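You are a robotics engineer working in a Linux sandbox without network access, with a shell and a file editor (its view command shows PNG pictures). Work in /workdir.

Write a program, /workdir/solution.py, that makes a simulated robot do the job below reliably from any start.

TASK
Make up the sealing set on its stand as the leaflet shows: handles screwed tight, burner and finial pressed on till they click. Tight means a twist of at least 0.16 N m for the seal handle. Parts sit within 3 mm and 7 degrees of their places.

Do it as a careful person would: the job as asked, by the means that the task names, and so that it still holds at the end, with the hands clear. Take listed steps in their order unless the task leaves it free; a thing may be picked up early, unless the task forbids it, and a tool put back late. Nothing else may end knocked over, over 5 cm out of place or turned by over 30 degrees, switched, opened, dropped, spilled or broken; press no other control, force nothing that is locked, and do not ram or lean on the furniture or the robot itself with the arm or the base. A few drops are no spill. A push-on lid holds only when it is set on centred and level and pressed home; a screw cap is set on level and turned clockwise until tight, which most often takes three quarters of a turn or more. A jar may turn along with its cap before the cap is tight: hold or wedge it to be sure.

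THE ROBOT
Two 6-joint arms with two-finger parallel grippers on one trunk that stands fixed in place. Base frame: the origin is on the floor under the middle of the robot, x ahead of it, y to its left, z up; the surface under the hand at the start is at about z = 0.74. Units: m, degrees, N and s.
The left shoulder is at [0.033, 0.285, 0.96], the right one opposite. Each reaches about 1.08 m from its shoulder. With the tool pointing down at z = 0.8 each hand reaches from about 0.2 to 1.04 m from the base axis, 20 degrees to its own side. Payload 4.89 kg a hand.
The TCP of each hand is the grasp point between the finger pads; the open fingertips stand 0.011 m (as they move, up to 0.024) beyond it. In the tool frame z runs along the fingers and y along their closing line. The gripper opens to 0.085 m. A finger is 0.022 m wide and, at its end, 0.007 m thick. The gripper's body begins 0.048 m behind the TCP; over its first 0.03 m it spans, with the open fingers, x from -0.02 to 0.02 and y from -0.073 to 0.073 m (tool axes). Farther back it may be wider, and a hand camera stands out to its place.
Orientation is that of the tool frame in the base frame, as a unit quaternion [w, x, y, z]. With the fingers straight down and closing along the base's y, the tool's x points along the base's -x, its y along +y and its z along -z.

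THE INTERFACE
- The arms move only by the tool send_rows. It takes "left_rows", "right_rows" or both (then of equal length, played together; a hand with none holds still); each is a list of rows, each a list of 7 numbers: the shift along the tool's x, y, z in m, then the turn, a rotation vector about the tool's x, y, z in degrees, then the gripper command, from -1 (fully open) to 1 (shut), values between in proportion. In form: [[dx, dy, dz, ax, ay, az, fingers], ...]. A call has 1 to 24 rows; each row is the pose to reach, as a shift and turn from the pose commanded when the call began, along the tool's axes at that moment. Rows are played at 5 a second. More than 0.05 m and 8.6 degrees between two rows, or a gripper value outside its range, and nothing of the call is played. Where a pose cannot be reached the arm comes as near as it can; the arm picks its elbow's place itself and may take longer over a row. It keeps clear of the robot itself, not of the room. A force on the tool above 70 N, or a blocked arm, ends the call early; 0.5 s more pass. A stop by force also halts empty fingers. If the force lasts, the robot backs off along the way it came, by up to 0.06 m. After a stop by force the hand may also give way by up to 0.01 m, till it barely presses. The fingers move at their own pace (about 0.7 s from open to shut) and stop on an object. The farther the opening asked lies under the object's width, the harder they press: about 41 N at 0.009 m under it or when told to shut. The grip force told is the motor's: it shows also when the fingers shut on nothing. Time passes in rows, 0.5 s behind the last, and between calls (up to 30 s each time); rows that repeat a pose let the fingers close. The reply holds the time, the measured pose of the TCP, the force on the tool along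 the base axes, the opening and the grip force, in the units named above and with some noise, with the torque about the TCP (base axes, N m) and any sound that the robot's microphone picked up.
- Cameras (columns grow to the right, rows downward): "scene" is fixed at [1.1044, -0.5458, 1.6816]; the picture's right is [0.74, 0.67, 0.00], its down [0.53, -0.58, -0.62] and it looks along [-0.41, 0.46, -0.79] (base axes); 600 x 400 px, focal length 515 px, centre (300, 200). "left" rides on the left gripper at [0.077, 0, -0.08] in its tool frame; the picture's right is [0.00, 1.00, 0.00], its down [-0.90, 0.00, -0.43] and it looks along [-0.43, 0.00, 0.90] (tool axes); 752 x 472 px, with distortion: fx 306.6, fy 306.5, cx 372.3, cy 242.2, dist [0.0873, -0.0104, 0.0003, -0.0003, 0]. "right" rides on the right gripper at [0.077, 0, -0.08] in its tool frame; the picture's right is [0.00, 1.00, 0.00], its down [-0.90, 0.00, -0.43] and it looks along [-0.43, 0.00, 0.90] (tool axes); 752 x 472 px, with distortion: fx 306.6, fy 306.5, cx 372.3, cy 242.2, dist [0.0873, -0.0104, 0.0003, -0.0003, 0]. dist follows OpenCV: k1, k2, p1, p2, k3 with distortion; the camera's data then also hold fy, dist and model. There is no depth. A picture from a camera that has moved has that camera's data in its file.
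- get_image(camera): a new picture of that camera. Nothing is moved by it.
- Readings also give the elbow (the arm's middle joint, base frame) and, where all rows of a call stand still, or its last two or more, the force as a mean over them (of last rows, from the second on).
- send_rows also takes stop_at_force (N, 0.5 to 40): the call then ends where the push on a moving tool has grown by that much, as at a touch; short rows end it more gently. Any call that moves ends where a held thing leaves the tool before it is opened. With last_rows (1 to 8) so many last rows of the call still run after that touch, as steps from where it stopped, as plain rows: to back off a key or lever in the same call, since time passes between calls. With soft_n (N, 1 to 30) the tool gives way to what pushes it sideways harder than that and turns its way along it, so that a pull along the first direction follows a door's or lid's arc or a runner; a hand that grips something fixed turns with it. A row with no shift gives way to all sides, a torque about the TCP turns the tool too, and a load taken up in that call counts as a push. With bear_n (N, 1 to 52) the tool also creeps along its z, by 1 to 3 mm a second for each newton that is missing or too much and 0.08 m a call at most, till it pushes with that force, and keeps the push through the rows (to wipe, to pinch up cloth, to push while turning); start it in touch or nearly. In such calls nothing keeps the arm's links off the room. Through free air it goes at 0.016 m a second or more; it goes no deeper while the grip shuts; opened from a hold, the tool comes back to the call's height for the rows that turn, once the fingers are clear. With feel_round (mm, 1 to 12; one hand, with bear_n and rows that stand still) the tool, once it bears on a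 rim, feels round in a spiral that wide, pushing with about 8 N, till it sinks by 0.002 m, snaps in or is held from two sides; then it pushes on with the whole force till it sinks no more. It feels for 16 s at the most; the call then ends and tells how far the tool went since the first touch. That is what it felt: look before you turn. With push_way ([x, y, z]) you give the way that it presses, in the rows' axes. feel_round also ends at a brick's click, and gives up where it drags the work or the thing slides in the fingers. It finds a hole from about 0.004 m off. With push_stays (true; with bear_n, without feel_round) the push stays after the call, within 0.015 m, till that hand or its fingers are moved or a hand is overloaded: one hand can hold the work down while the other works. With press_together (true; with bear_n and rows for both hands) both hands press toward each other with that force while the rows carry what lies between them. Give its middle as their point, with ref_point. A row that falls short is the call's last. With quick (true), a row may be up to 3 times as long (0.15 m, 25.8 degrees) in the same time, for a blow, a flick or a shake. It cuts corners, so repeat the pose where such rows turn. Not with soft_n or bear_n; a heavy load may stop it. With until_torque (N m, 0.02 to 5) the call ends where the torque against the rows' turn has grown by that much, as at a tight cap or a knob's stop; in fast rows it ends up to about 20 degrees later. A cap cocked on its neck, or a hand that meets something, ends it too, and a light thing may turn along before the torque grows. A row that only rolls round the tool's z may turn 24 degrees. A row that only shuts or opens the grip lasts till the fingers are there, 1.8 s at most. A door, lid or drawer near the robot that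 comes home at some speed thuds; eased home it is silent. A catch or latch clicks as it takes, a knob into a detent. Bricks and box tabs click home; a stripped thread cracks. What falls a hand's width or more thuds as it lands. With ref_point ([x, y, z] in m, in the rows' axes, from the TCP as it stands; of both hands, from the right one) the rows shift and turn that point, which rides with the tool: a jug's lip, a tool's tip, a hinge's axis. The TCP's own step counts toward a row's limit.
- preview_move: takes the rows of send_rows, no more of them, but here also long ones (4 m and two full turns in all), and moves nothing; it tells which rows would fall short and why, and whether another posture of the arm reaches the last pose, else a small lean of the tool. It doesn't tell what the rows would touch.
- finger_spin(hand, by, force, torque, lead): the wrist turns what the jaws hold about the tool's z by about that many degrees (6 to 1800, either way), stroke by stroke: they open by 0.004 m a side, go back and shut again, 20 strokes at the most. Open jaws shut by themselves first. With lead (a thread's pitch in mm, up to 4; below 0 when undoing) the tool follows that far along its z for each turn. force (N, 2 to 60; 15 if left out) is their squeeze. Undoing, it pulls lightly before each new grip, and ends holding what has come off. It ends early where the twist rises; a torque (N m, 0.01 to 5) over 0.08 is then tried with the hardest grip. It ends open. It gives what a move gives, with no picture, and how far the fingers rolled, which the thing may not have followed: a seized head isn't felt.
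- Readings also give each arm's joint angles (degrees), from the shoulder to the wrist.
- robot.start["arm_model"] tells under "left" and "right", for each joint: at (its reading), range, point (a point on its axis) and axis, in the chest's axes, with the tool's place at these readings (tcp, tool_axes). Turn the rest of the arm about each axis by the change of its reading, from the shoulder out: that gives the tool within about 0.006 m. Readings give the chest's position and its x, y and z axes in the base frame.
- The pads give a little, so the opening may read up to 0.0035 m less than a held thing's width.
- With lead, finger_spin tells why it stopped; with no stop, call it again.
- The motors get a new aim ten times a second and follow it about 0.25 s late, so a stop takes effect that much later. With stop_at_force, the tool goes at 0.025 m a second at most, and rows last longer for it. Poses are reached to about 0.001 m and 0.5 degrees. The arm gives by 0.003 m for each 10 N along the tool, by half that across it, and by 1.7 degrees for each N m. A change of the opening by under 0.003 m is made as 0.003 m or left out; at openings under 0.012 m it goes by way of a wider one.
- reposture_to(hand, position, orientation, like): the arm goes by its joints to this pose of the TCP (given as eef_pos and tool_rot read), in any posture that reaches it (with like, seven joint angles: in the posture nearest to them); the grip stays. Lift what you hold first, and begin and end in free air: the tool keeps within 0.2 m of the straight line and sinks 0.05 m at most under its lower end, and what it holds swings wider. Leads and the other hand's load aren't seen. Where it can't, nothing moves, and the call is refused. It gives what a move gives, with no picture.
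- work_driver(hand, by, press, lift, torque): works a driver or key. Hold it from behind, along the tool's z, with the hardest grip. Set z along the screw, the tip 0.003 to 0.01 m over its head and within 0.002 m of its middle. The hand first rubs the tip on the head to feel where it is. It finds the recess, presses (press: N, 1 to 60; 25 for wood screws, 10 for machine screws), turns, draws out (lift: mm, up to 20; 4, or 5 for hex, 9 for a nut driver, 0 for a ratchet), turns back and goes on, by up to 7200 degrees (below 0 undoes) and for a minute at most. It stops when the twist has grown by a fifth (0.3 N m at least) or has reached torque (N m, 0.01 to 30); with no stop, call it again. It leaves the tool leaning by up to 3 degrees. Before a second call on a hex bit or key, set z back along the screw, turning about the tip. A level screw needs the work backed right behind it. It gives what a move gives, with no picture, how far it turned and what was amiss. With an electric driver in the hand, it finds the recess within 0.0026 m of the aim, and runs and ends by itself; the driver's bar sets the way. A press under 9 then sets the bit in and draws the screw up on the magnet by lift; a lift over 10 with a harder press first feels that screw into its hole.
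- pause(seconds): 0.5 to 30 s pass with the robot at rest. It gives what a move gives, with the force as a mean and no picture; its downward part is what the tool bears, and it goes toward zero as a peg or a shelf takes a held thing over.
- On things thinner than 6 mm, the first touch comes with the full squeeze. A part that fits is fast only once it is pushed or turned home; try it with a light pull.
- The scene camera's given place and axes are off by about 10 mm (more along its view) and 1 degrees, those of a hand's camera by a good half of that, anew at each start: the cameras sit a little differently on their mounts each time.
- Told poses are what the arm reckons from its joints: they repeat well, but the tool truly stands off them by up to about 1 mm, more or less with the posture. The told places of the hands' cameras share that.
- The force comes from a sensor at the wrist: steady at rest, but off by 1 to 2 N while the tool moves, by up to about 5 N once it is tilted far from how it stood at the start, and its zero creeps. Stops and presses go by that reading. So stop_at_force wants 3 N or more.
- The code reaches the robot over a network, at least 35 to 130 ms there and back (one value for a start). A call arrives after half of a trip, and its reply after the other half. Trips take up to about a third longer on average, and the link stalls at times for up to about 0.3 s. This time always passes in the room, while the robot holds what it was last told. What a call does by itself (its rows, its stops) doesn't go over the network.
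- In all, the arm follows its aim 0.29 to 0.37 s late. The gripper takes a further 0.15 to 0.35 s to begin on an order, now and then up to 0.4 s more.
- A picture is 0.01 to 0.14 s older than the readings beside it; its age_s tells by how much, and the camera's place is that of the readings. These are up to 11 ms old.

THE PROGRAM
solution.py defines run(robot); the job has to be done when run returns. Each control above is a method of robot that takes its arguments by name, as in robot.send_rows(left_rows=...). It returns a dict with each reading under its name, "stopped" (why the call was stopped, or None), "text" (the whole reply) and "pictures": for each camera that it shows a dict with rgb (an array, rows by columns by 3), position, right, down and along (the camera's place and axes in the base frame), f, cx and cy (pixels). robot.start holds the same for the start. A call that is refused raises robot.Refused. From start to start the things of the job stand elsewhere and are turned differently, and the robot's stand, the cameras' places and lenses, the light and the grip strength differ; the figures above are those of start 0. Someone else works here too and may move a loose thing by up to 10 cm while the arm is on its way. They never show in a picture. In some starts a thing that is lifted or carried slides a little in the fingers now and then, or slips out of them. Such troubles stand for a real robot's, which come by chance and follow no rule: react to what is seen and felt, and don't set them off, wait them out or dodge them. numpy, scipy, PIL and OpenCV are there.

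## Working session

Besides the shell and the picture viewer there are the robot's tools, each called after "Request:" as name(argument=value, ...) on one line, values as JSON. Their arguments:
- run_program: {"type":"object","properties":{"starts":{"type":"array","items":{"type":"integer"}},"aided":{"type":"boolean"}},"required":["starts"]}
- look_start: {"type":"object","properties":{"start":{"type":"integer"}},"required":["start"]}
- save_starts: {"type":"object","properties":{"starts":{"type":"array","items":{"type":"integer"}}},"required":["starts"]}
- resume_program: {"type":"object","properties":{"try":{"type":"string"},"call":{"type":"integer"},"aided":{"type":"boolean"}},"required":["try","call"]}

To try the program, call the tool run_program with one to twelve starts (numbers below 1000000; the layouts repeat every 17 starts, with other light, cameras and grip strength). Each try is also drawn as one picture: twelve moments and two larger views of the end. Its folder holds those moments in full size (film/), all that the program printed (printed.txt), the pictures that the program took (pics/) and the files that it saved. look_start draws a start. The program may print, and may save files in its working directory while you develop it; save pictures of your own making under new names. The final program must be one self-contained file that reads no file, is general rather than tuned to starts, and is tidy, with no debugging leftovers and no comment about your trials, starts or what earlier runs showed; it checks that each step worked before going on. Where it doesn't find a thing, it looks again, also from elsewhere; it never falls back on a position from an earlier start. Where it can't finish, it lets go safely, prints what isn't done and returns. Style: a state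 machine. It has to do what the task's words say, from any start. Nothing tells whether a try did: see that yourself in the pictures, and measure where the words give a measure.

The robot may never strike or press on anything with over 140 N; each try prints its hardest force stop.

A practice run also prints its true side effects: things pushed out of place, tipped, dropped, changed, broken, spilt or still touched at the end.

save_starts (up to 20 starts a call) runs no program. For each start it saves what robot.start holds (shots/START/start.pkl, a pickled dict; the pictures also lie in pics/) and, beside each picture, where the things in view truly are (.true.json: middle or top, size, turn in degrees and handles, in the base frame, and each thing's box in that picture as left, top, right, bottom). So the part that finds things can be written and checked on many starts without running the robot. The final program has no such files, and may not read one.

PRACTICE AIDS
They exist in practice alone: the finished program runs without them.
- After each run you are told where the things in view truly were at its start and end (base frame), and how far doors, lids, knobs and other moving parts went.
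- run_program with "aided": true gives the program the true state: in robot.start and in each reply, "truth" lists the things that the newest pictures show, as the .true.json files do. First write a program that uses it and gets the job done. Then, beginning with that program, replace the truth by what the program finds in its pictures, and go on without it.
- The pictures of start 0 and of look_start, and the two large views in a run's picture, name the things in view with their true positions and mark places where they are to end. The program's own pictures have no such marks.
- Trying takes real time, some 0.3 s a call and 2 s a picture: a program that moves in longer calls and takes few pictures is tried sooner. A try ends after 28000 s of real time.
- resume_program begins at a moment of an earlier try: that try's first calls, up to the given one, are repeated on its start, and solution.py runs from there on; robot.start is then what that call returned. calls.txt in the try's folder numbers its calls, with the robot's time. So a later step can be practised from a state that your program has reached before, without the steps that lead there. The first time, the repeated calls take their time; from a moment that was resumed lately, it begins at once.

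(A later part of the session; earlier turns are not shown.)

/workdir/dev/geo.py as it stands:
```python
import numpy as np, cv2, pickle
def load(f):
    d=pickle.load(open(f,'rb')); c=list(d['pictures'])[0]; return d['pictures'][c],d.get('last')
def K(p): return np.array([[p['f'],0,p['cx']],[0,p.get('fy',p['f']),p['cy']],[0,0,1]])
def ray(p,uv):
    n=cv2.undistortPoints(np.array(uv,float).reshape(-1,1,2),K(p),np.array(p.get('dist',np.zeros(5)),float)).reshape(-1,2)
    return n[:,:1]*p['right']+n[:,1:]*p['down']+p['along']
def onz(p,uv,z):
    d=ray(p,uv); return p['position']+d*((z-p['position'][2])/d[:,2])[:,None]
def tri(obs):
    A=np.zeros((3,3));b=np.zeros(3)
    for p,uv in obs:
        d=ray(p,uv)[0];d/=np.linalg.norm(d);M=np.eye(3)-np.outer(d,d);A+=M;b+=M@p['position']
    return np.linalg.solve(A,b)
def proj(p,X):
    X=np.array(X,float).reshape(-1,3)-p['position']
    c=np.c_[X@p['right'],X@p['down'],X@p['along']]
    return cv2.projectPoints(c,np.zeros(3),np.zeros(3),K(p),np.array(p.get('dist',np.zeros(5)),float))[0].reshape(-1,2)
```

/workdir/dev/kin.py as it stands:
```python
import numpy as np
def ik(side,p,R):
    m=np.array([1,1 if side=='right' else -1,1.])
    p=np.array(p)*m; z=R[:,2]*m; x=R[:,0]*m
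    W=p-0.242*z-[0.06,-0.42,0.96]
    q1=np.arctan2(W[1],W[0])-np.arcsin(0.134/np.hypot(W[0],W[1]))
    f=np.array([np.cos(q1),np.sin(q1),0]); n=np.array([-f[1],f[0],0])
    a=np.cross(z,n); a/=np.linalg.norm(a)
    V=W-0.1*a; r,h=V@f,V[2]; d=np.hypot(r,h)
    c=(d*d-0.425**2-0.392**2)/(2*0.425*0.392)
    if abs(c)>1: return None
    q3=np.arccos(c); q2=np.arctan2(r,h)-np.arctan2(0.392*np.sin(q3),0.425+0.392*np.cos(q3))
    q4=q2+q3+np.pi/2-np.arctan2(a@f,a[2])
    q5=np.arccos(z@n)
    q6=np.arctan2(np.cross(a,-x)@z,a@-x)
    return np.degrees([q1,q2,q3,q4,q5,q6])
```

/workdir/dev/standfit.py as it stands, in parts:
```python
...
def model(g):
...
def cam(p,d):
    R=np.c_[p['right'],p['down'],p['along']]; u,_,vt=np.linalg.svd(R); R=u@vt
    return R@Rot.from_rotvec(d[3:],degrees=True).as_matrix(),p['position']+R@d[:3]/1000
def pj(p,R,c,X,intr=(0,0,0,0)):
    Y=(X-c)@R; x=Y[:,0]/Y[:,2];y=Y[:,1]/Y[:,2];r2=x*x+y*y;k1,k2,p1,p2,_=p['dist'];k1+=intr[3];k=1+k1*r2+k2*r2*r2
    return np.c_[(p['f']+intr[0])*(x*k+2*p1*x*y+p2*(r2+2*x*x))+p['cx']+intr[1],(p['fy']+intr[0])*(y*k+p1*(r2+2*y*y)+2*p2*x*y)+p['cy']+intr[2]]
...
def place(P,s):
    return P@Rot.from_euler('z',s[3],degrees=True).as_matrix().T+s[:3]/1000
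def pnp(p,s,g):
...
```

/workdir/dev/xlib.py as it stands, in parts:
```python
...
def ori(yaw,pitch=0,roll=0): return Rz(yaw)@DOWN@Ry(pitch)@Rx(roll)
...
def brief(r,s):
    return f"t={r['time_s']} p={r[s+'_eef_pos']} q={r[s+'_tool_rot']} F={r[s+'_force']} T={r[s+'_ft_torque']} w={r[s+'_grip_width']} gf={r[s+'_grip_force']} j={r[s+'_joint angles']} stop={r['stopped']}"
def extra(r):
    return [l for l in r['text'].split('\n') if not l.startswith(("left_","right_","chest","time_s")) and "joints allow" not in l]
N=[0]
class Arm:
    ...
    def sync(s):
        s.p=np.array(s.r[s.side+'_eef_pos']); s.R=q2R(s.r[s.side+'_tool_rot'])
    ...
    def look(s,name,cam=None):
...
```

```bash
cd /workdir
cat > dev/e4.py <<'E'
CAM=np.array([0.077,0,-0.08])
def rv(v): return Rot.from_rotvec(v).as_matrix()
def path(side,p0,R0,p1,R1,s):
    ax=np.cross(R0[:,2],R1[:,2]); sw=ax/max(np.linalg.norm(ax),1e-9)*np.arctan2(np.linalg.norm(ax),R0[:,2]@R1[:,2])
    T=(rv(sw)@R0).T@R1; tw=np.arctan2(T[1,0],T[0,0])
    q0,q1=ik(side,p0,R0),ik(side,p1,R1)
    want=np.radians(q1[5]-q0[5])*(1 if side=='right' else -1)
    tw+=2*np.pi*np.round((want-tw)/2/np.pi)
    return [(p0+(p1-p0)*t,rv(sw*t)@R0@rv([0,0,tw*t])) for t in s],np.degrees(np.hypot(np.linalg.norm(sw),tw))
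def go(A,p,Rm,v=0.075,w=22,g=-1):
    A.sync(); p=np.array(p,float)
    _,ang=path(A.side,A.p,A.R,p,Rm,[])
    e=max(np.linalg.norm(p-A.p)/v,ang/w)
    n=1
    while True:
        st=np.minimum(np.minimum(0.55*np.arange(1,n+1),0.22*np.arange(n,0,-1)**1.4),1)
        if st.sum()>=e: break
        n+=1
    P,_=path(A.side,A.p,A.R,p,Rm,np.r_[np.cumsum(st)/st.sum(),1])
    rows=[[*map(float,A.R.T@(a-A.p)),*map(float,Rot.from_matrix(A.R.T@b).as_rotvec(degrees=True)),g] for a,b in P]
    A.r=A.robot.send_rows(**{A.side+'_rows':rows},quick=True); A.sync(); A.g=g
LOG=open('log.txt','w')
def view(A,name,X,yaw,pitch,d):
    Rm=ori(yaw,pitch); p=np.array(X)-Rm@(CAM+d*np.array([-0.25,0,0.968]))
    for k in range(40):
        q=ik(A.side,p,Rm)
        if q is not None and q[2]>22: break
        b=np.array([0.06,-0.42 if A.side=='right' else 0.42,0]); dd=(p-b)*[1,1,0]; p=p-0.01*dd/np.linalg.norm(dd)
    go(A,p,Rm); r=A.look(name); print(name,np.round(p,4),k,brief(A.r,A.side),extra(A.r),r['pictures'][A.side]['position'],file=LOG,flush=True)
def run(robot):
    N[0]=1
    S=[t for t in robot.start['truth'] if 'stand' in t['name']]
    sx,sy=S[0]['centre'][:2]
    pickle.dump(robot.start,open('start.pkl','wb'))
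    R=Arm(robot,'right'); L=Arm(robot,'left')
    go(R,[R.p[0],min(R.p[1],sy-0.3),1.07],R.R)
    for A,n,m in ((L,'L',1),(R,'R',-1)):
        az=np.degrees(np.arctan2(sy-0.42*m,sx-0.06))
        view(A,n+'0',[sx-0.02,sy+m*0.31,0.75],0,0,0.36)
        view(A,n+'1',[sx-0.08,sy+m*0.28,0.75],m*70,0,0.30)
        view(A,n+'2',[sx+0.07,sy+m*0.28,0.75],m*110,0,0.28)
        view(A,n+'3',[sx,sy,0.762],az+m*100,0,0.25)
        view(A,n+'4',[sx,sy,0.762],az,0,0.25)
        view(A,n+'5',[sx,sy,0.762],az-m*100,0,0.25)
        view(A,n+'6',[sx,sy,0.762],az-m*30,25,0.25)
        if m==1: go(L,[0.45,max(sy+0.45,0.45),1.05],ori(0))
    R.look('S','scene')
    print(time.strftime('%X'))
E
cat dev/xlib.py dev/kin.py dev/e4.py > solution.py
```

```text
(no output)
```

Request:
run_program(starts=[0,1,2,4,5,6,8,9,11,12,14,16], aided=true)

```text
start 0: the program ran to its end; ended at 33 s after 31 calls; force stops 0; side effects: none; picture: runs/007_start0/film.png
truly, at the start (base frame, m): sealing stand middle [0.759, -0.035, 0.777], turned -167.0 degrees; seal die middle [0.785, -0.354, 0.769], turned 94.0 degrees; seal ferrule middle [0.72, -0.352, 0.751], turned 88.0 degrees; seal die middle [0.788, -0.294, 0.769], turned 83.0 degrees; seal ferrule middle [0.706, -0.282, 0.751], turned -107.0 degrees; seal die middle [0.79, -0.234, 0.769], turned 91.0 degrees; seal ferrule middle [0.744, -0.246, 0.751], turned -104.0 degrees; spirit lamp middle [0.685, 0.187, 0.769], turned 176.0 degrees; lamp snuffer middle [0.711, 0.305, 0.758], turned 85.0 degrees; ribbon spool middle [0.798, 0.304, 0.753], turned -4.0 degrees; ribbon spool middle [0.778, 0.176, 0.753], turned 85.0 degrees; wax baton middle [0.64, 0.312, 0.79], turned 85.0 degrees; wax baton middle [0.633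, 0.229, 0.79], turned 85.0 degrees; wax baton middle [0.629, 0.187, 0.79], turned 85.0 degrees; wax baton middle [0.637, 0.27, 0.79], turned 85.0 degrees; seal handle middle [0.652, -0.349, 0.779], turned 88.0 degrees
truly, at the end (base frame, m): sealing stand middle [0.759, -0.035, 0.777], turned -167.0 degrees; seal die middle [0.785, -0.354, 0.769], turned 94.0 degrees; seal ferrule middle [0.72, -0.352, 0.751], turned 88.0 degrees; seal die middle [0.788, -0.294, 0.769], turned 83.0 degrees; seal ferrule middle [0.706, -0.282, 0.751], turned -107.0 degrees; seal die middle [0.79, -0.234, 0.769], turned 91.0 degrees; seal ferrule middle [0.744, -0.246, 0.751], turned -104.0 degrees; spirit lamp middle [0.685, 0.187, 0.769], turned 176.0 degrees; lamp snuffer middle [0.711, 0.305, 0.758], turned 85.0 degrees; ribbon spool middle [0.798, 0.304, 0.753], turned -4.0 degrees; ribbon spool middle [0.778, 0.176, 0.753], turned 85.0 degrees; wax baton middle [0.629, 0.187, 0.79], turned 85.0 degrees; seal handle middle [0.652, -0.349, 0.779], turned 88.0 degrees; seal handle middle [0.654, -0.289, 0.779], turned 88.0 degrees; seal handle middle [0.641, -0.229, 0.758], turned -10.0 degrees; lamp burner middle [0.729, 0.246, 0.759], turned -157.0 degrees
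12:19:18

start 1: the program ran to its end; ended at 34 s after 31 calls; force stops 0; side effects: none; picture: runs/007_start1/film.png
truly, at the start (base frame, m): sealing stand middle [0.677, -0.092, 0.777], turned 0.0 degrees; seal die middle [0.744, -0.428, 0.769], turned 97.0 degrees; seal ferrule middle [0.678, -0.429, 0.751], turned 91.0 degrees; seal die middle [0.743, -0.368, 0.769], turned 86.0 degrees; seal ferrule middle [0.677, -0.369, 0.751], turned 91.0 degrees; seal die middle [0.742, -0.308, 0.769], turned 94.0 degrees; seal ferrule middle [0.676, -0.309, 0.751], turned 91.0 degrees; spirit lamp middle [0.663, 0.102, 0.769], turned 93.0 degrees; lamp snuffer middle [0.642, 0.227, 0.758], turned 91.0 degrees; ribbon spool middle [0.721, 0.176, 0.753], turned 91.0 degrees; ribbon spool middle [0.734, 0.303, 0.748], turned 25.0 degrees; wax baton middle [0.571, 0.227, 0.79], turned 91.0 degrees; wax baton middle [0.573, 0.143, 0.79], turned 91.0 degrees; wax baton middle [0.574, 0.101, 0.79], turned 91.0 degrees; wax baton middle [0.572, 0.185, 0.79], turned 91.0 degrees; seal handle middle [0.61, -0.431, 0.779], turned 91.0 degrees
truly, at the end (base frame, m): sealing stand middle [0.677, -0.092, 0.777], turned 0.0 degrees; seal die middle [0.744, -0.428, 0.769], turned 97.0 degrees; seal ferrule middle [0.678, -0.429, 0.751], turned 91.0 degrees; seal die middle [0.743, -0.368, 0.769], turned 86.0 degrees; seal ferrule middle [0.677, -0.369, 0.751], turned 91.0 degrees; seal die middle [0.742, -0.308, 0.769], turned 94.0 degrees; seal ferrule middle [0.676, -0.309, 0.751], turned 91.0 degrees; spirit lamp middle [0.663, 0.102, 0.769], turned 93.0 degrees; lamp snuffer middle [0.642, 0.227, 0.758], turned 91.0 degrees; ribbon spool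 middle [0.721, 0.176, 0.753], turned 91.0 degrees; ribbon spool middle [0.734, 0.303, 0.748], turned 25.0 degrees; wax baton middle [0.573, 0.143, 0.79], turned 91.0 degrees; wax baton middle [0.574, 0.101, 0.79], turned 91.0 degrees; wax baton middle [0.572, 0.185, 0.79], turned 91.0 degrees; seal handle middle [0.61, -0.431, 0.779], turned 91.0 degrees; seal handle middle [0.569, -0.255, 0.753], turned 116.0 degrees
12:19:52

start 2: the program ran to its end; ended at 34 s after 31 calls; force stops 0; side effects: none; picture: runs/007_start2/film.png
truly, at the start (base frame, m): sealing stand middle [0.723, -0.044, 0.777], turned 73.0 degrees; seal die middle [0.718, -0.375, 0.769], turned 83.0 degrees; seal ferrule middle [0.654, -0.36, 0.751], turned 77.0 degrees; seal die middle [0.731, -0.317, 0.769], turned 72.0 degrees; seal ferrule middle [0.646, -0.293, 0.751], turned -13.0 degrees; seal die middle [0.745, -0.258, 0.769], turned 80.0 degrees; seal ferrule middle [0.68, -0.243, 0.751], turned 77.0 degrees; spirit lamp middle [0.738, 0.157, 0.769], turned -43.0 degrees; lamp snuffer middle [0.778, 0.285, 0.758], turned 77.0 degrees; ribbon spool middle [0.843, 0.216, 0.753], turned 77.0 degrees; ribbon spool middle [0.827, 0.149, 0.753], turned 77.0 degrees; wax baton middle [0.709, 0.302, 0.79], turned 77.0 degrees; wax baton middle [0.691, 0.22, 0.79], turned 77.0 degrees; wax baton middle [0.681, 0.179, 0.79], turned 77.0 degrees; wax baton middle [0.7, 0.261, 0.79], turned 77.0 degrees; seal handle middle [0.587, -0.345, 0.779], turned 77.0 degrees
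truly, at the end (base frame, m): sealing stand middle [0.723, -0.044, 0.777], turned 73.0 degrees; seal die middle [0.718, -0.375, 0.769], turned 83.0 degrees; seal ferrule middle [0.654, -0.36, 0.751], turned 77.0 degrees; seal die middle [0.731, -0.317, 0.769], turned 72.0 degrees; seal ferrule middle [0.646, -0.293, 0.751], turned -13.0 degrees; seal die middle [0.745, -0.258, 0.769], turned 80.0 degrees; seal ferrule middle [0.68, -0.243, 0.751], turned 77.0 degrees; spirit lamp middle [0.738, 0.157, 0.769], turned -43.0 degrees; lamp snuffer middle [0.778, 0.285, 0.758], turned 77.0 degrees; ribbon spool middle [0.843, 0.216, 0.753], turned 77.0 degrees; ribbon spool middle [0.827, 0.149, 0.753], turned 77.0 degrees; wax baton middle [0.681, 0.179, 0.79], turned 77.0 degrees; seal handle middle [0.587, -0.345, 0.779], turned 77.0 degrees; seal handle middle [0.601, -0.287, 0.779], turned 77.0 degrees; seal handle middle [0.6, -0.225, 0.758], turned -18.0 degrees; lamp burner middle [0.737, 0.219, 0.759], turned 100.0 degrees
12:19:45

start 4: the program ran to its end; ended at 34 s after 31 calls; force stops 0; side effects: none; picture: runs/007_start4/film.png
truly, at the start (base frame, m): sealing stand middle [0.717, -0.11, 0.777], turned 78.0 degrees; seal die middle [0.728, -0.436, 0.769], turned 86.0 degrees; seal ferrule middle [0.663, -0.424, 0.751], turned 80.0 degrees; seal die middle [0.738, -0.377, 0.769], turned 75.0 degrees; seal ferrule middle [0.673, -0.365, 0.751], turned 80.0 degrees; seal die middle [0.749, -0.318, 0.769], turned 83.0 degrees; seal ferrule middle [0.71, -0.299, 0.751], turned -34.0 degrees; spirit lamp middle [0.735, 0.108, 0.769], turned 80.0 degrees; lamp snuffer middle [0.756, 0.227, 0.758], turned 80.0 degrees;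 ribbon spool middle [0.891, 0.283, 0.748], turned -173.0 degrees; ribbon spool middle [0.811, 0.093, 0.753], turned 80.0 degrees; wax baton middle [0.686, 0.24, 0.79], turned 80.0 degrees; wax baton middle [0.671, 0.157, 0.79], turned 80.0 degrees; wax baton middle [0.664, 0.116, 0.79], turned 80.0 degrees; wax baton middle [0.679, 0.199, 0.79], turned 80.0 degrees; seal handle middle [0.596, -0.412, 0.779], turned 80.0 degrees
truly, at the end (base frame, m): sealing stand middle [0.717, -0.11, 0.777], turned 78.0 degrees; seal die middle [0.728, -0.436, 0.769], turned 86.0 degrees; seal ferrule middle [0.663, -0.424, 0.751], turned 80.0 degrees; seal die middle [0.738, -0.377, 0.769], turned 75.0 degrees; seal ferrule middle [0.673, -0.365, 0.751], turned 80.0 degrees; seal die middle [0.749, -0.318, 0.769], turned 83.0 degrees; seal ferrule middle [0.71, -0.299, 0.751], turned -34.0 degrees; spirit lamp middle [0.735, 0.108, 0.769], turned 80.0 degrees; ribbon spool middle [0.891, 0.283, 0.748], turned -173.0 degrees; ribbon spool middle [0.811, 0.093, 0.753], turned 80.0 degrees; wax baton middle [0.664, 0.116, 0.79], turned 80.0 degrees; seal handle middle [0.596, -0.412, 0.779], turned 80.0 degrees; seal handle middle [0.606, -0.353, 0.779], turned 80.0 degrees; seal handle middle [0.627, -0.275, 0.758], turned 60.0 degrees; lamp burner middle [0.76, 0.181, 0.759], turned -156.0 degrees; spindle finial middle [0.855, 0.205, 0.754], turned -7.0 degrees
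12:19:49

start 5: the program ran to its end; ended at 37 s after 31 calls; force stops 0; side effects: none; picture: runs/007_start5/film.png
truly, at the start (base frame, m): sealing stand middle [0.807, -0.044, 0.777], turned -163.0 degrees; seal die middle [0.898, -0.337, 0.769], turned 107.0 degrees; seal ferrule middle [0.833, -0.35, 0.751], turned 101.0 degrees; seal die middle [0.886, -0.278, 0.769], turned 96.0 degrees; seal ferrule middle [0.821, -0.291, 0.751], turned 101.0 degrees; seal die middle [0.886, -0.211, 0.769], turned 105.0 degrees; seal ferrule middle [0.785, -0.225, 0.751], turned -158.0 degrees; spirit lamp middle [0.709, 0.173, 0.769], turned 101.0 degrees; lamp snuffer middle [0.686, 0.291, 0.758], turned 101.0 degrees; ribbon spool middle [0.811, 0.418, 0.748], turned -10.0 degrees; ribbon spool middle [0.786, 0.186, 0.753], turned 101.0 degrees; wax baton middle [0.616, 0.279, 0.79], turned 101.0 degrees; wax baton middle [0.632, 0.196, 0.79], turned 101.0 degrees; wax baton middle [0.64, 0.155, 0.79], turned 101.0 degrees; wax baton middle [0.624, 0.237, 0.79], turned 101.0 degrees; seal handle middle [0.766, -0.363, 0.779], turned 101.0 degrees
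truly, at the end (base frame, m): sealing stand middle [0.807, -0.044, 0.777], turned -163.0 degrees; seal die middle [0.898, -0.337, 0.769], turned 107.0 degrees; seal ferrule middle [0.833, -0.35, 0.751], turned 101.0 degrees; seal die middle [0.886, -0.278, 0.769], turned 96.0 degrees; seal ferrule middle [0.821, -0.291, 0.751], turned 101.0 degrees; seal die middle [0.886, -0.211, 0.769], turned 105.0 degrees; seal ferrule middle [0.785, -0.225, 0.751], turned -158.0 degrees; spirit lamp middle [0.709, 0.173, 0.769], turned 101.0 degrees; lamp snuffer middle [0.686, 0.291, 0.758], turned 101.0 degrees; ribbon spool middle [0.811, 0.418, 0.748], turned -10.0 degrees; ribbon spool middle [0.786, 0.186, 0.753], turned 101.0 degrees; wax baton middle [0.616, 0.279, 0.79], turned 101.0 degrees; wax baton middle [0.632, 0.196, 0.79], turned 101.0 degrees; wax baton middle [0.64, 0.155, 0.79], turned 101.0 degrees; wax baton middle [0.624, 0.237, 0.79], turned 101.0 degrees; seal handle middle [0.766, -0.363, 0.779], turned 101.0 degrees
12:19:25

start 6: the program ran to its end; ended at 34 s after 31 calls; force stops 0; side effects: none; picture: runs/007_start6/film.png
truly, at the start (base frame, m): sealing stand middle [0.761, -0.037, 0.777], turned 83.0 degrees; seal die middle [0.755, -0.365, 0.769], turned 85.0 degrees; seal ferrule middle [0.691, -0.352, 0.751], turned 79.0 degrees; seal die middle [0.76, -0.232, 0.769], turned -151.0 degrees; seal ferrule middle [0.702, -0.294, 0.751], turned 79.0 degrees; seal die middle [0.805, -0.233, 0.769], turned -103.0 degrees; seal ferrule middle [0.714, -0.235, 0.751], turned 79.0 degrees; spirit lamp middle [0.772, 0.179, 0.769], turned 79.0 degrees; lamp snuffer middle [0.795, 0.297, 0.758], turned 79.0 degrees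; ribbon spool middle [0.949, 0.352, 0.748], turned 33.0 degrees; ribbon spool middle [0.848, 0.162, 0.753], turned 79.0 degrees; wax baton middle [0.725, 0.311, 0.79], turned 79.0 degrees; wax baton middle [0.709, 0.229, 0.79], turned 79.0 degrees; wax baton middle [0.701, 0.187, 0.79], turned 79.0 degrees; wax baton middle [0.717, 0.27, 0.79], turned 79.0 degrees; seal handle middle [0.624, -0.339, 0.779], turned 79.0 degrees
truly, at the end (base frame, m): sealing stand middle [0.761, -0.037, 0.777], turned 83.0 degrees; seal die middle [0.755, -0.365, 0.769], turned 85.0 degrees; seal ferrule middle [0.691, -0.352, 0.751], turned 79.0 degrees; seal die middle [0.76, -0.232, 0.769], turned -151.0 degrees; seal ferrule middle [0.702, -0.294, 0.751], turned 79.0 degrees; seal die middle [0.805, -0.233, 0.769], turned -103.0 degrees; seal ferrule middle [0.714, -0.235, 0.751], turned 79.0 degrees; spirit lamp middle [0.772, 0.179, 0.769], turned 79.0 degrees; lamp snuffer middle [0.795, 0.297, 0.758], turned 79.0 degrees; ribbon spool middle [0.949, 0.352, 0.748], turned 33.0 degrees; ribbon spool middle [0.848, 0.162, 0.753], turned 79.0 degrees; wax baton middle [0.709, 0.229, 0.79], turned 79.0 degrees; wax baton middle [0.701, 0.187, 0.79], turned 79.0 degrees; seal handle middle [0.624, -0.339, 0.779], turned 79.0 degrees; seal handle middle [0.635, -0.281, 0.779], turned 79.0 degrees; seal handle middle [0.651, -0.201, 0.758], turned 86.0 degrees
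12:18:47

start 8: the program ran to its end; ended at 35 s after 31 calls; force stops 0; side effects: none; picture: runs/007_start8/film.png
truly, at the start (base frame, m): sealing stand middle [0.771, 0.259, 0.777], turned 20.0 degrees; seal die middle [0.858, -0.056, 0.769], turned 111.0 degrees; seal ferrule middle [0.794, -0.073, 0.751], turned 105.0 degrees; seal die middle [0.843, 0.002, 0.769], turned 100.0 degrees; seal ferrule middle [0.779, -0.015, 0.751], turned 105.0 degrees; seal die middle [0.828, 0.06, 0.769], turned 108.0 degrees; seal ferrule middle [0.764, 0.043, 0.751], turned 105.0 degrees; spirit lamp middle [0.637, 0.441, 0.769], turned 105.0 degrees; lamp snuffer middle [0.607, 0.557, 0.758], turned 105.0 degrees; ribbon spool middle [0.724, 0.676, 0.748], turned -126.0 degrees; ribbon spool middle [0.713, 0.459, 0.753], turned 105.0 degrees; wax baton middle [0.538, 0.54, 0.79], turned 105.0 degrees; wax baton middle [0.559, 0.459, 0.79], turned 105.0 degrees; wax baton middle [0.57, 0.418, 0.79], turned 105.0 degrees; wax baton middle [0.549, 0.5, 0.79], turned 105.0 degrees; seal handle middle [0.728, -0.09, 0.779], turned 105.0 degrees
truly, at the end (base frame, m): sealing stand middle [0.771, 0.259, 0.777], turned 20.0 degrees; seal die middle [0.858, -0.056, 0.769], turned 111.0 degrees; seal ferrule middle [0.794, -0.073, 0.751], turned 105.0 degrees; seal die middle [0.843, 0.002, 0.769], turned 100.0 degrees; seal ferrule middle [0.779, -0.015, 0.751], turned 105.0 degrees; seal die middle [0.828, 0.06, 0.769], turned 108.0 degrees; seal ferrule middle [0.764, 0.043, 0.751], turned 105.0 degrees; spirit lamp middle [0.637, 0.441, 0.769], turned 105.0 degrees; lamp snuffer middle [0.607, 0.557, 0.758], turned 105.0 degrees; ribbon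 spool middle [0.724, 0.676, 0.748], turned -126.0 degrees; ribbon spool middle [0.713, 0.459, 0.753], turned 105.0 degrees; wax baton middle [0.538, 0.54, 0.79], turned 105.0 degrees; wax baton middle [0.559, 0.459, 0.79], turned 105.0 degrees; wax baton middle [0.57, 0.418, 0.79], turned 105.0 degrees; wax baton middle [0.549, 0.5, 0.79], turned 105.0 degrees; seal handle middle [0.728, -0.09, 0.779], turned 105.0 degrees
12:18:45

start 9: the program ran to its end; ended at 34 s after 31 calls; force stops 0; side effects: none; picture: runs/007_start9/film.png
truly, at the start (base frame, m): sealing stand middle [0.793, 0.134, 0.777], turned -2.0 degrees; seal die middle [0.875, -0.141, 0.769], turned 107.0 degrees; seal ferrule middle [0.81, -0.153, 0.751], turned 101.0 degrees; seal die middle [0.864, -0.082, 0.769], turned 96.0 degrees; seal ferrule middle [0.799, -0.094, 0.751], turned 101.0 degrees; seal die middle [0.853, -0.023, 0.769], turned 104.0 degrees; seal ferrule middle [0.788, -0.035, 0.751], turned 101.0 degrees; spirit lamp middle [0.699, 0.367, 0.769], turned 18.0 degrees; lamp snuffer middle [0.669, 0.489, 0.758], turned 101.0 degrees; ribbon spool middle [0.755, 0.451, 0.753], turned 101.0 degrees; ribbon spool middle [0.768, 0.383, 0.753], turned 101.0 degrees; wax baton middle [0.599, 0.477, 0.79], turned 101.0 degrees; wax baton middle [0.614, 0.394, 0.79], turned 101.0 degrees; wax baton middle [0.622, 0.353, 0.79], turned 101.0 degrees; wax baton middle [0.606, 0.435, 0.79], turned 101.0 degrees; seal handle middle [0.743, -0.166, 0.779], turned 101.0 degrees
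truly, at the end (base frame, m): sealing stand middle [0.793, 0.134, 0.777], turned -2.0 degrees; seal die middle [0.875, -0.141, 0.769], turned 107.0 degrees; seal ferrule middle [0.81, -0.153, 0.751], turned 101.0 degrees; seal die middle [0.864, -0.082, 0.769], turned 96.0 degrees; seal ferrule middle [0.799, -0.094, 0.751], turned 101.0 degrees; seal die middle [0.853, -0.023, 0.769], turned 104.0 degrees; seal ferrule middle [0.788, -0.035, 0.751], turned 101.0 degrees; spirit lamp middle [0.699, 0.367, 0.769], turned 18.0 degrees; lamp snuffer middle [0.669, 0.489, 0.758], turned 101.0 degrees; ribbon spool middle [0.755, 0.451, 0.753], turned 101.0 degrees; ribbon spool middle [0.768, 0.383, 0.753], turned 101.0 degrees; wax baton middle [0.599, 0.477, 0.79], turned 101.0 degrees; wax baton middle [0.614, 0.394, 0.79], turned 101.0 degrees; wax baton middle [0.622, 0.353, 0.79], turned 101.0 degrees; wax baton middle [0.606, 0.435, 0.79], turned 101.0 degrees; seal handle middle [0.743, -0.166, 0.779], turned 101.0 degrees
12:19:16

start 11: the program ran to its end; ended at 36 s after 31 calls; force stops 0; side effects: none; picture: runs/007_start11/film.png
truly, at the start (base frame, m): sealing stand middle [0.741, -0.044, 0.777], turned 24.0 degrees; seal die middle [0.753, -0.356, 0.769], turned 96.0 degrees; seal ferrule middle [0.687, -0.356, 0.751], turned 90.0 degrees; seal die middle [0.753, -0.296, 0.769], turned 85.0 degrees; seal ferrule middle [0.687, -0.296, 0.751], turned 90.0 degrees; seal die middle [0.753, -0.236, 0.769], turned 93.0 degrees; seal ferrule middle [0.687, -0.236, 0.751], turned 90.0 degrees; spirit lamp middle [0.666, 0.181, 0.769], turned 90.0 degrees; lamp snuffer middle [0.666, 0.301, 0.758], turned 90.0 degrees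; ribbon spool middle [0.744, 0.248, 0.753], turned 90.0 degrees; ribbon spool middle [0.747, 0.364, 0.748], turned 24.0 degrees; wax baton middle [0.595, 0.302, 0.79], turned 90.0 degrees; wax baton middle [0.595, 0.218, 0.79], turned 90.0 degrees; wax baton middle [0.595, 0.176, 0.79], turned 90.0 degrees; wax baton middle [0.595, 0.26, 0.79], turned 90.0 degrees; seal handle middle [0.619, -0.356, 0.779], turned 90.0 degrees
truly, at the end (base frame, m): sealing stand middle [0.741, -0.044, 0.777], turned 24.0 degrees; seal die middle [0.753, -0.356, 0.769], turned 96.0 degrees; seal ferrule middle [0.687, -0.356, 0.751], turned 90.0 degrees; seal die middle [0.753, -0.296, 0.769], turned 85.0 degrees; seal ferrule middle [0.687, -0.296, 0.751], turned 90.0 degrees; seal die middle [0.753, -0.236, 0.769], turned 93.0 degrees; seal ferrule middle [0.687, -0.236, 0.751], turned 90.0 degrees; spirit lamp middle [0.666, 0.181, 0.769], turned 90.0 degrees; lamp snuffer middle [0.666, 0.301, 0.758], turned 90.0 degrees; ribbon spool middle [0.744, 0.248, 0.753], turned 90.0 degrees; ribbon spool middle [0.747, 0.364, 0.748], turned 24.0 degrees; wax baton middle [0.595, 0.176, 0.79], turned 90.0 degrees; seal handle middle [0.619, -0.356, 0.779], turned 90.0 degrees; seal handle middle [0.645, -0.299, 0.758], turned -143.0 degrees; seal handle middle [0.629, -0.246, 0.758], turned 68.0 degrees; lamp burner middle [0.677, 0.245, 0.759], turned -107.0 degrees
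12:18:50

start 12: the program ran to its end; ended at 35 s after 31 calls; force stops 0; side effects: none; picture: runs/007_start12/film.png
truly, at the start (base frame, m): sealing stand middle [0.745, -0.02, 0.777], turned 81.0 degrees; seal die middle [0.761, -0.351, 0.769], turned 87.0 degrees; seal ferrule middle [0.696, -0.341, 0.751], turned 81.0 degrees; seal die middle [0.626, -0.29, 0.769], turned 174.0 degrees; seal ferrule middle [0.844, -0.181, 0.746], turned -9.0 degrees; seal die middle [0.76, -0.233, 0.769], turned 179.0 degrees; seal ferrule middle [0.719, -0.199, 0.751], turned 171.0 degrees; spirit lamp middle [0.744, 0.181, 0.769], turned 83.0 degrees; lamp snuffer middle [0.758, 0.3, 0.758], turned 83.0 degrees; ribbon spool middle [0.881, 0.398, 0.748], turned -129.0 degrees; ribbon spool middle [0.821, 0.17, 0.753], turned 83.0 degrees; wax baton middle [0.687, 0.309, 0.79], turned 83.0 degrees; wax baton middle [0.678, 0.225, 0.79], turned 83.0 degrees; wax baton middle [0.673, 0.184, 0.79], turned 83.0 degrees; wax baton middle [0.682, 0.267, 0.79], turned 83.0 degrees; seal handle middle [0.629, -0.331, 0.779], turned 81.0 degrees
truly, at the end (base frame, m): sealing stand middle [0.745, -0.02, 0.777], turned 81.0 degrees; seal die middle [0.761, -0.351, 0.769], turned 87.0 degrees; seal ferrule middle [0.696, -0.341, 0.751], turned 81.0 degrees; seal die middle [0.626, -0.29, 0.769], turned 174.0 degrees; seal ferrule middle [0.844, -0.181, 0.746], turned -9.0 degrees; seal die middle [0.76, -0.233, 0.769], turned 179.0 degrees; seal ferrule middle [0.719, -0.199, 0.751], turned 171.0 degrees; spirit lamp middle [0.744, 0.181, 0.769], turned 83.0 degrees; lamp snuffer middle [0.758, 0.3, 0.758], turned 83.0 degrees; ribbon spool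 middle [0.881, 0.398, 0.748], turned -129.0 degrees; ribbon spool middle [0.821, 0.17, 0.753], turned 83.0 degrees; wax baton middle [0.687, 0.309, 0.79], turned 83.0 degrees; wax baton middle [0.678, 0.225, 0.79], turned 83.0 degrees; wax baton middle [0.673, 0.184, 0.79], turned 83.0 degrees; wax baton middle [0.682, 0.267, 0.79], turned 83.0 degrees; seal handle middle [0.629, -0.331, 0.779], turned 81.0 degrees
12:18:45

start 14: the program ran to its end; ended at 37 s after 31 calls; force stops 0; side effects: none; picture: runs/007_start14/film.png
truly, at the start (base frame, m): sealing stand middle [0.746, -0.068, 0.777], turned 90.0 degrees; seal die middle [0.813, -0.393, 0.769], turned 96.0 degrees; seal ferrule middle [0.747, -0.393, 0.751], turned 90.0 degrees; seal die middle [0.813, -0.333, 0.769], turned 85.0 degrees; seal ferrule middle [0.747, -0.333, 0.751], turned 90.0 degrees; seal die middle [0.751, -0.28, 0.769], turned -171.0 degrees; seal ferrule middle [0.634, -0.222, 0.746], turned -7.0 degrees; spirit lamp middle [0.723, 0.144, 0.769], turned 90.0 degrees; lamp snuffer middle [0.723, 0.264, 0.758], turned 90.0 degrees; ribbon spool middle [0.801, 0.211, 0.753], turned 90.0 degrees; ribbon spool middle [0.88, 0.27, 0.748], turned -39.0 degrees; wax baton middle [0.652, 0.265, 0.79], turned 90.0 degrees; wax baton middle [0.652, 0.181, 0.79], turned 90.0 degrees; wax baton middle [0.652, 0.139, 0.79], turned 90.0 degrees; wax baton middle [0.652, 0.223, 0.79], turned 90.0 degrees; seal handle middle [0.68, -0.393, 0.779], turned 90.0 degrees
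truly, at the end (base frame, m): sealing stand middle [0.746, -0.068, 0.777], turned 90.0 degrees; seal die middle [0.813, -0.393, 0.769], turned 96.0 degrees; seal ferrule middle [0.747, -0.393, 0.751], turned 90.0 degrees; seal die middle [0.813, -0.333, 0.769], turned 85.0 degrees; seal ferrule middle [0.747, -0.333, 0.751], turned 90.0 degrees; seal die middle [0.751, -0.28, 0.769], turned -171.0 degrees; seal ferrule middle [0.634, -0.222, 0.746], turned -7.0 degrees; spirit lamp middle [0.723, 0.144, 0.769], turned 90.0 degrees; lamp snuffer middle [0.723, 0.264, 0.758], turned 90.0 degrees; ribbon spool middle [0.801, 0.211, 0.753], turned 90.0 degrees; ribbon spool middle [0.88, 0.27, 0.748], turned -39.0 degrees; wax baton middle [0.652, 0.265, 0.79], turned 90.0 degrees; wax baton middle [0.652, 0.139, 0.79], turned 90.0 degrees; seal handle middle [0.68, -0.393, 0.779], turned 90.0 degrees; seal handle middle [0.679, -0.333, 0.779], turned 90.0 degrees; seal handle middle [0.679, -0.273, 0.779], turned 90.0 degrees
12:19:54

start 16: the program ran to its end; ended at 35 s after 31 calls; force stops 0; side effects: none; picture: runs/007_start16/film.png
truly, at the start (base frame, m): sealing stand middle [0.709, 0.092, 0.777], turned -170.0 degrees; seal die middle [0.828, -0.223, 0.769], turned 108.0 degrees; seal ferrule middle [0.764, -0.237, 0.751], turned 102.0 degrees; seal die middle [0.694, -0.043, 0.764], turned -129.0 degrees; seal ferrule middle [0.84, -0.04, 0.746], turned -11.0 degrees; seal die middle [0.789, -0.026, 0.764], turned 128.0 degrees; seal ferrule middle [0.729, -0.101, 0.751], turned -171.0 degrees; spirit lamp middle [0.65, 0.213, 0.764], turned -81.0 degrees; lamp snuffer middle [0.609, 0.402, 0.758], turned 102.0 degrees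; ribbon spool middle [0.696, 0.366, 0.753], turned 102.0 degrees; ribbon spool middle [0.649, 0.512, 0.748], turned 146.0 degrees; wax baton middle [0.539, 0.389, 0.79], turned 102.0 degrees; wax baton middle [0.556, 0.306, 0.79], turned 102.0 degrees; wax baton middle [0.565, 0.265, 0.79], turned 102.0 degrees; wax baton middle [0.548, 0.348, 0.79], turned 102.0 degrees; seal handle middle [0.697, -0.251, 0.779], turned 102.0 degrees
truly, at the end (base frame, m): sealing stand middle [0.709, 0.092, 0.777], turned -170.0 degrees; seal die middle [0.828, -0.223, 0.769], turned 108.0 degrees; seal ferrule middle [0.764, -0.237, 0.751], turned 102.0 degrees; seal die middle [0.694, -0.043, 0.764], turned -129.0 degrees; seal ferrule middle [0.84, -0.04, 0.746], turned -11.0 degrees; seal die middle [0.789, -0.026, 0.764], turned 128.0 degrees; seal ferrule middle [0.729, -0.101, 0.751], turned -171.0 degrees; spirit lamp middle [0.65, 0.213, 0.764], turned -81.0 degrees; lamp snuffer middle [0.609, 0.402, 0.758], turned 102.0 degrees; ribbon spool middle [0.696, 0.366, 0.753], turned 102.0 degrees; ribbon spool middle [0.649, 0.512, 0.748], turned 146.0 degrees; wax baton middle [0.539, 0.389, 0.79], turned 102.0 degrees; wax baton middle [0.556, 0.306, 0.79], turned 102.0 degrees; wax baton middle [0.565, 0.265, 0.79], turned 102.0 degrees; wax baton middle [0.548, 0.348, 0.79], turned 102.0 degrees; seal handle middle [0.697, -0.251, 0.779], turned 102.0 degrees
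12:19:20
```

```bash
cd /workdir
cut -c1-260 runs/007_start8/log.txt | head -14
cat > dev/ba.py <<'E'
import sys,json; sys.path.insert(0,'dev')
from standfit import *
G=dict(L=130,W=85,sx0=-98,sx1=-36,sx2=26,sy=45,sh=13.5,wx=94,wy=43,wr=22.6,bx0=-100,bx1=-58,bx2=-16,bx3=26,by=-50,bh=6.6)
P,N=model(G)
for s in (0,1,2,4,5,6,8,9,11,12,14,16):
    t=json.load(open(f'shots/{s}/pics/000_scene.true.json'))['things'][0]
    S=np.array([t['centre'][0]*1000,t['centre'][1]*1000,762,t['yaw']])
    for side in 'LR':
        V=[]
        for i in (3,4,5,6):
            p,_=load(f'runs/007_start{s}/{side}{i}.pkl'); d,o,e,k=pnp(p,S,G)
            if e<.25 and k>150: V.append((p,o))
        def f(x,w=1):
            return np.concatenate([((pj(p,*cam(p,x[4:10]),place(P,x[:4]),x[10:14])-q)*n).sum(1)[ok]+x[14] for p,(q,n,ok) in V]+[x[10:14]*w*np.array([1,1,1,100])])
        r0=least_squares(f,np.r_[S,np.zeros(11)],loss='soft_l1',f_scale=.2,args=(1000,))
        r=least_squares(f,np.r_[S,np.zeros(11)],loss='soft_l1',f_scale=.2,args=(.01,))
        print(s,side,len(V),r0.x[:4]-S,r0.x[4:10],'%.3f'%np.median(np.abs(r0.fun)),'| free',(r.x[:4]-S)[2].round(1),r.x[10:13],r.x[13].round(4),'%.3f'%np.median(np.abs(r.fun)))
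E
python3 dev/ba.py
```

```text
L0 [0.738  0.569  1.0185] 0 t=3.4 p=[0.738, 0.569, 1.0182] q=[-0.001, 0.0, 1.0, 0.0] F=[0.0, 0.1, -0.2] T=[-0.02, 0.01, -0.01] w=0.0853 gf=0.1 j=[-23.5, 27.6, 0.0, 73.6, 101.2, 90.0, -23.6] stop=None [] [0.661  0.5697 1.0965]
L1 [0.6917 0.5409 0.9604] 0 t=5.4 p=[0.6916, 0.541, 0.9607] q=[0.0, -0.574, 0.819, 0.0] F=[0.0, 0.0, 0.1] T=[0.0, 0.02, 0.0] w=0.0853 gf=0.2 j=[-22.9, 23.0, 0.0, 89.3, 112.3, 90.0, 47.2] stop=None [] [0.6649 0.4686 1.0388]
L2 [0.8386 0.5456 0.941 ] 0 t=7.2 p=[0.8385, 0.5453, 0.9407] q=[0.001, 0.818, -0.576, 0.001] F=[-0.1, 0.0, -0.2] T=[-0.01, -0.01, -0.01] w=0.0853 gf=0.1 j=[-19.0, 43.7, 0.0, 58.7, 102.4, 89.8, 90.7] stop=None [] [0.8635 0.4728 1.0197]
L3 [0.7717 0.2735 0.924 ] 0 t=9.5 p=[0.7728, 0.2731, 0.9236] q=[0.001, -0.692, 0.722, 0.001] F=[-0.2, 0.6, 0.1] T=[-0.08, -0.03, 0.01] w=0.0853 gf=0.1 j=[1.1, 35.9, 0.0, 74.9, 110.7, 90.1, 88.6] stop=None [] [0.7691 0.1957 1.0016]
L4 [0.7851 0.2558 0.924 ] 0 t=11.9 p=[0.7857, 0.2562, 0.9237] q=[0.0, 0.112, 0.994, 0.0] F=[-0.1, 0.1, 0.0] T=[-0.01, -0.03, -0.01] w=0.0853 gf=0.0 j=[2.3, 38.0, 0.0, 71.2, 109.2, 90.0, -10.5] stop=None [] [0.7111 0.2737 1.0019]
L5 [0.7654 0.2456 0.924 ] 0 t=14.3 p=[0.765, 0.2455, 0.9245] q=[0.0, 0.833, 0.553, -0.001] F=[0.2, 0.0, 0.1] T=[0.0, 0.03, 0.02] w=0.0853 gf=0.0 j=[3.2, 35.6, 0.0, 75.2, 110.8, 89.9, -109.6] stop=None [] [0.7954 0.3163 1.0025]
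L6 [0.8117 0.209  0.9027] 2 t=16.5 p=[0.8116, 0.2088, 0.9026] q=[-0.199, 0.355, 0.91, 0.08] F=[-0.1, 0.3, 0.1] T=[-0.05, 0.02, -0.02] w=0.0853 gf=0.1 j=[9.9, 62.4, 0.0, 27.4, 68.6, 103.3, -30.2] stop=None [] [0.7845 0.2339 1.0062]
R0 [ 0.738  -0.051   1.0185] 0 t=21.7 p=[0.7376, -0.051, 1.0181] q=[0.0, 0.0, 1.0, 0.0] F=[-0.6, 0.0, 1.4] T=[-0.02, -0.09, 0.01] w=0.0853 gf=0.1 j=[18.6, 39.2, 0.0, 55.0, 94.2, 90.0, 18.6] stop=None [] [ 0.6603 -0.0513  1.0978]
R1 [ 0.6917 -0.0229  0.9604] 0 t=23.7 p=[0.6926, -0.0228, 0.9612] q=[0.0, 0.573, 0.819, -0.001] F=[-0.9, -0.3, 0.3] T=[0.05, -0.14, 0.01] w=0.0853 gf=0.0 j=[21.8, 36.9, 0.0, 67.4, 104.2, 90.1, 91.8] stop=None [] [0.6655 0.0496 1.0407]
R2 [ 0.8386 -0.0276  0.941 ] 0 t=25.5 p=[0.8379, -0.0279, 0.9403] q=[0.001, 0.819, 0.574, -0.001] F=[-0.7, -0.9, 0.7] T=[0.13, -0.1, 0.01] w=0.0853 gf=0.1 j=[17.9, 60.3, 0.0, 27.8, 88.1, 90.2, 127.9] stop=None [] [0.8638 0.0458 1.0204]
R3 [0.7057 0.1789 0.924 ] 10 t=27.5 p=[0.7063, 0.1799, 0.9243] q=[0.0, 0.472, 0.882, 0.001] F=[-0.2, -0.7, 0.5] T=[0.09, -0.03, -0.01] w=0.0853 gf=0.1 j=[34.1, 63.2, 0.0, 24.6, 87.9, 89.9, 90.4] stop=None [] [0.6631 0.2434 1.004 ]
R4 [0.6947 0.1861 0.924 ] 12 t=29.9 p=[0.6948, 0.1859, 0.9244] q=[0.0, -0.371, 0.929, 0.001] F=[-0.5, -1.1, 1.3] T=[0.16, -0.07, 0.0] w=0.0853 gf=0.1 j=[34.9, 61.9, 0.0, 27.2, 89.2, 89.9, -8.7] stop=None [] [0.6393 0.1321 1.0039]
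R5 [0.688  0.1975 0.924 ] 10 t=32.4 p=[0.688, 0.1971, 0.9241] q=[0.002, 0.95, -0.312, 0.0] F=[-0.8, -0.8, 0.2] T=[0.12, -0.13, 0.0] w=0.0853 gf=0.1 j=[35.8, 63.3, 0.0, 24.5, 87.6, 90.0, -108.0] stop=None [] [0.7507 0.1522 1.0035]
R6 [0.606  0.1434 0.9027] 27 t=34.7 p=[0.6063, 0.1439, 0.9028] q=[-0.171, -0.587, 0.78, -0.13] F=[-0.8, 0.5, 1.0] T=[-0.01, -0.14, 0.01] w=0.0853 gf=0.1 j=[40.2, 63.5, 0.0, 25.2, 67.6, 103.5, -31.1] stop=None [] [0.5968 0.1086 1.0076]
0 L 4 [-0.44 -0.38  6.39  0.01] [ -0.93   3.64 -13.63   0.54  -0.1   -0.34] 0.159 | free 6.5 [ 0.25  0.29 -0.71] 0.0016 0.153
0 R 4 [ 0.27 -0.66  7.42 -0.23] [-2.12  4.41  0.84  0.01  0.56 -0.14] 0.128 | free 7.5 [-2.76 -0.55 -0.78] -0.0074 0.110
1 L 4 [0.23 0.01 5.51 0.26] [-0.99 -1.99 -9.02  0.   -0.18 -0.39] 0.112 | free 5.6 [-3.24 -0.3  -1.3 ] -0.0053 0.095
1 R 4 [ 0.19 -0.68  5.79  0.34] [ 0.76  2.52 -4.45 -0.26  0.03 -0.03] 0.105 | free 5.6 [ 2.95 -0.58  1.  ] -0.0016 0.099
2 L 4 [ 1.19  0.31  6.04 -0.  ] [ 2.54  4.39 -5.53 -1.07 -0.86  0.09] 0.112 | free 6.0 [-1.2  -0.57 -0.95] 0.0003 0.098
2 R 4 [ 0.45  0.65  6.55 -0.15] [-5.27  1.63  6.8   0.07  0.19  0.41] 0.137 | free 6.5 [-0.18 -0.19  0.11] -0.0025 0.138
4 L 4 [0.27 0.59 5.25 0.42] [ 7.51  1.42 -4.13  0.12  0.12 -0.35] 0.128 | free 5.3 [-0.98 -0.54 -0.24] -0.0016 0.117
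4 R 4 [0.05 0.62 6.61 0.65] [-2.34  2.43  3.28 -0.19 -0.36 -0.68] 0.093 | free 6.7 [-0.6  -0.44 -0.66] -0.0028 0.091
5 L 3 [  0.28   0.07 116.95   1.51] [  0.84  46.27 -99.92   0.39   0.77  -0.75] 0.112 | free 103.0 [ 5.46 -0.25  2.33] -0.0019 0.102
5 R 4 [0.16 0.15 5.61 0.34] [-2.21  2.37  2.56  0.08  0.22 -0.61] 0.096 | free 5.7 [-1.65 -0.88 -0.83] -0.0031 0.086
6 L 4 [ 0.31 -0.55  6.81  0.33] [ 1.14  5.26 -1.19 -0.18  0.04 -0.15] 0.092 | free 6.9 [-0.91 -0.09 -0.18] -0.0029 0.087
6 R 4 [ 0.32 -0.3   6.34  0.2 ] [ 4.72  3.25 -2.6   0.37  0.26  0.03] 0.107 | free 6.4 [ 0.44 -0.63 -0.21] -0.0022 0.109
8 L 4 [-0.22 -0.62  5.91  0.31] [ 4.51 -5.96 -9.18 -0.36  0.94 -0.27] 0.142 | free 5.9 [-0.   -0.44 -0.33] -0.0075 0.129
8 R 3 [ -0.74   0.76 -18.08   1.34] [ -5.18 -10.69  15.32  -0.37   0.96  -0.71] 0.088 | free -7.4 [ 4.25 -0.38  1.77] 0.0005 0.087
9 L 4 [-0.63  0.19  5.12  0.26] [ 4.63  2.68 -3.07  0.25 -0.44 -0.2 ] 0.134 | free 5.2 [-3.04 -0.26 -0.51] -0.0054 0.126
9 R 3 [  0.95  -0.88 -45.39  -1.83] [  8.52 -16.1   50.8   -0.21  -1.43   1.63] 0.079 | free -31.4 [-9.56 -0.1  -4.18] -0.0032 0.077
11 L 4 [0.93 0.1  6.49 0.24] [2.27 8.77 3.26 0.06 0.45 0.39] 0.109 | free 6.4 [ 1.22 -0.32  0.1 ] -0.0016 0.102
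11 R 4 [0.28 0.47 5.93 0.28] [ 3.98 -2.57 -0.48 -0.14  0.14 -0.61] 0.116 | free 6.0 [-1.18 -0.35  0.06] -0.0019 0.115
12 L 4 [-0.14  0.36  6.37  0.26] [-4.26 -2.28 -1.64  0.11 -0.16 -0.44] 0.093 | free 6.3 [-0.14 -0.56  0.37] -0.0015 0.087
12 R 4 [-0.15  0.55  5.94  0.  ] [ 2.84  1.21  2.87 -0.06 -0.74  0.49] 0.134 | free 5.9 [ 1.22 -0.68 -0.2 ] -0.0024 0.123
14 L 4 [-0.46 -0.27  5.96  0.39] [-5.04  0.78 -5.28 -0.46  0.12  0.14] 0.105 | free 6.0 [-0.1  -0.5  -0.23] -0.0027 0.102
14 R 4 [-0.52 -0.14  6.3   0.04] [ 1.73 -2.83 -4.41  0.4   0.19 -0.27] 0.132 | free 6.3 [ 0.4  -0.18  0.31] -0.0027 0.127
16 L 4 [ 0.66 -0.79  6.25  0.47] [-4.67  0.64  7.27 -0.05 -0.29  0.5 ] 0.094 | free 6.3 [-0.65 -0.35 -0.43] -0.0021 0.095
16 R 4 [ 0.55 -0.47  4.67  0.45] [-4.4   3.6   9.54  0.01  0.15 -0.46] 0.137 | free 4.9 [-4.59 -0.49 -1.47] -0.0066 0.119
```

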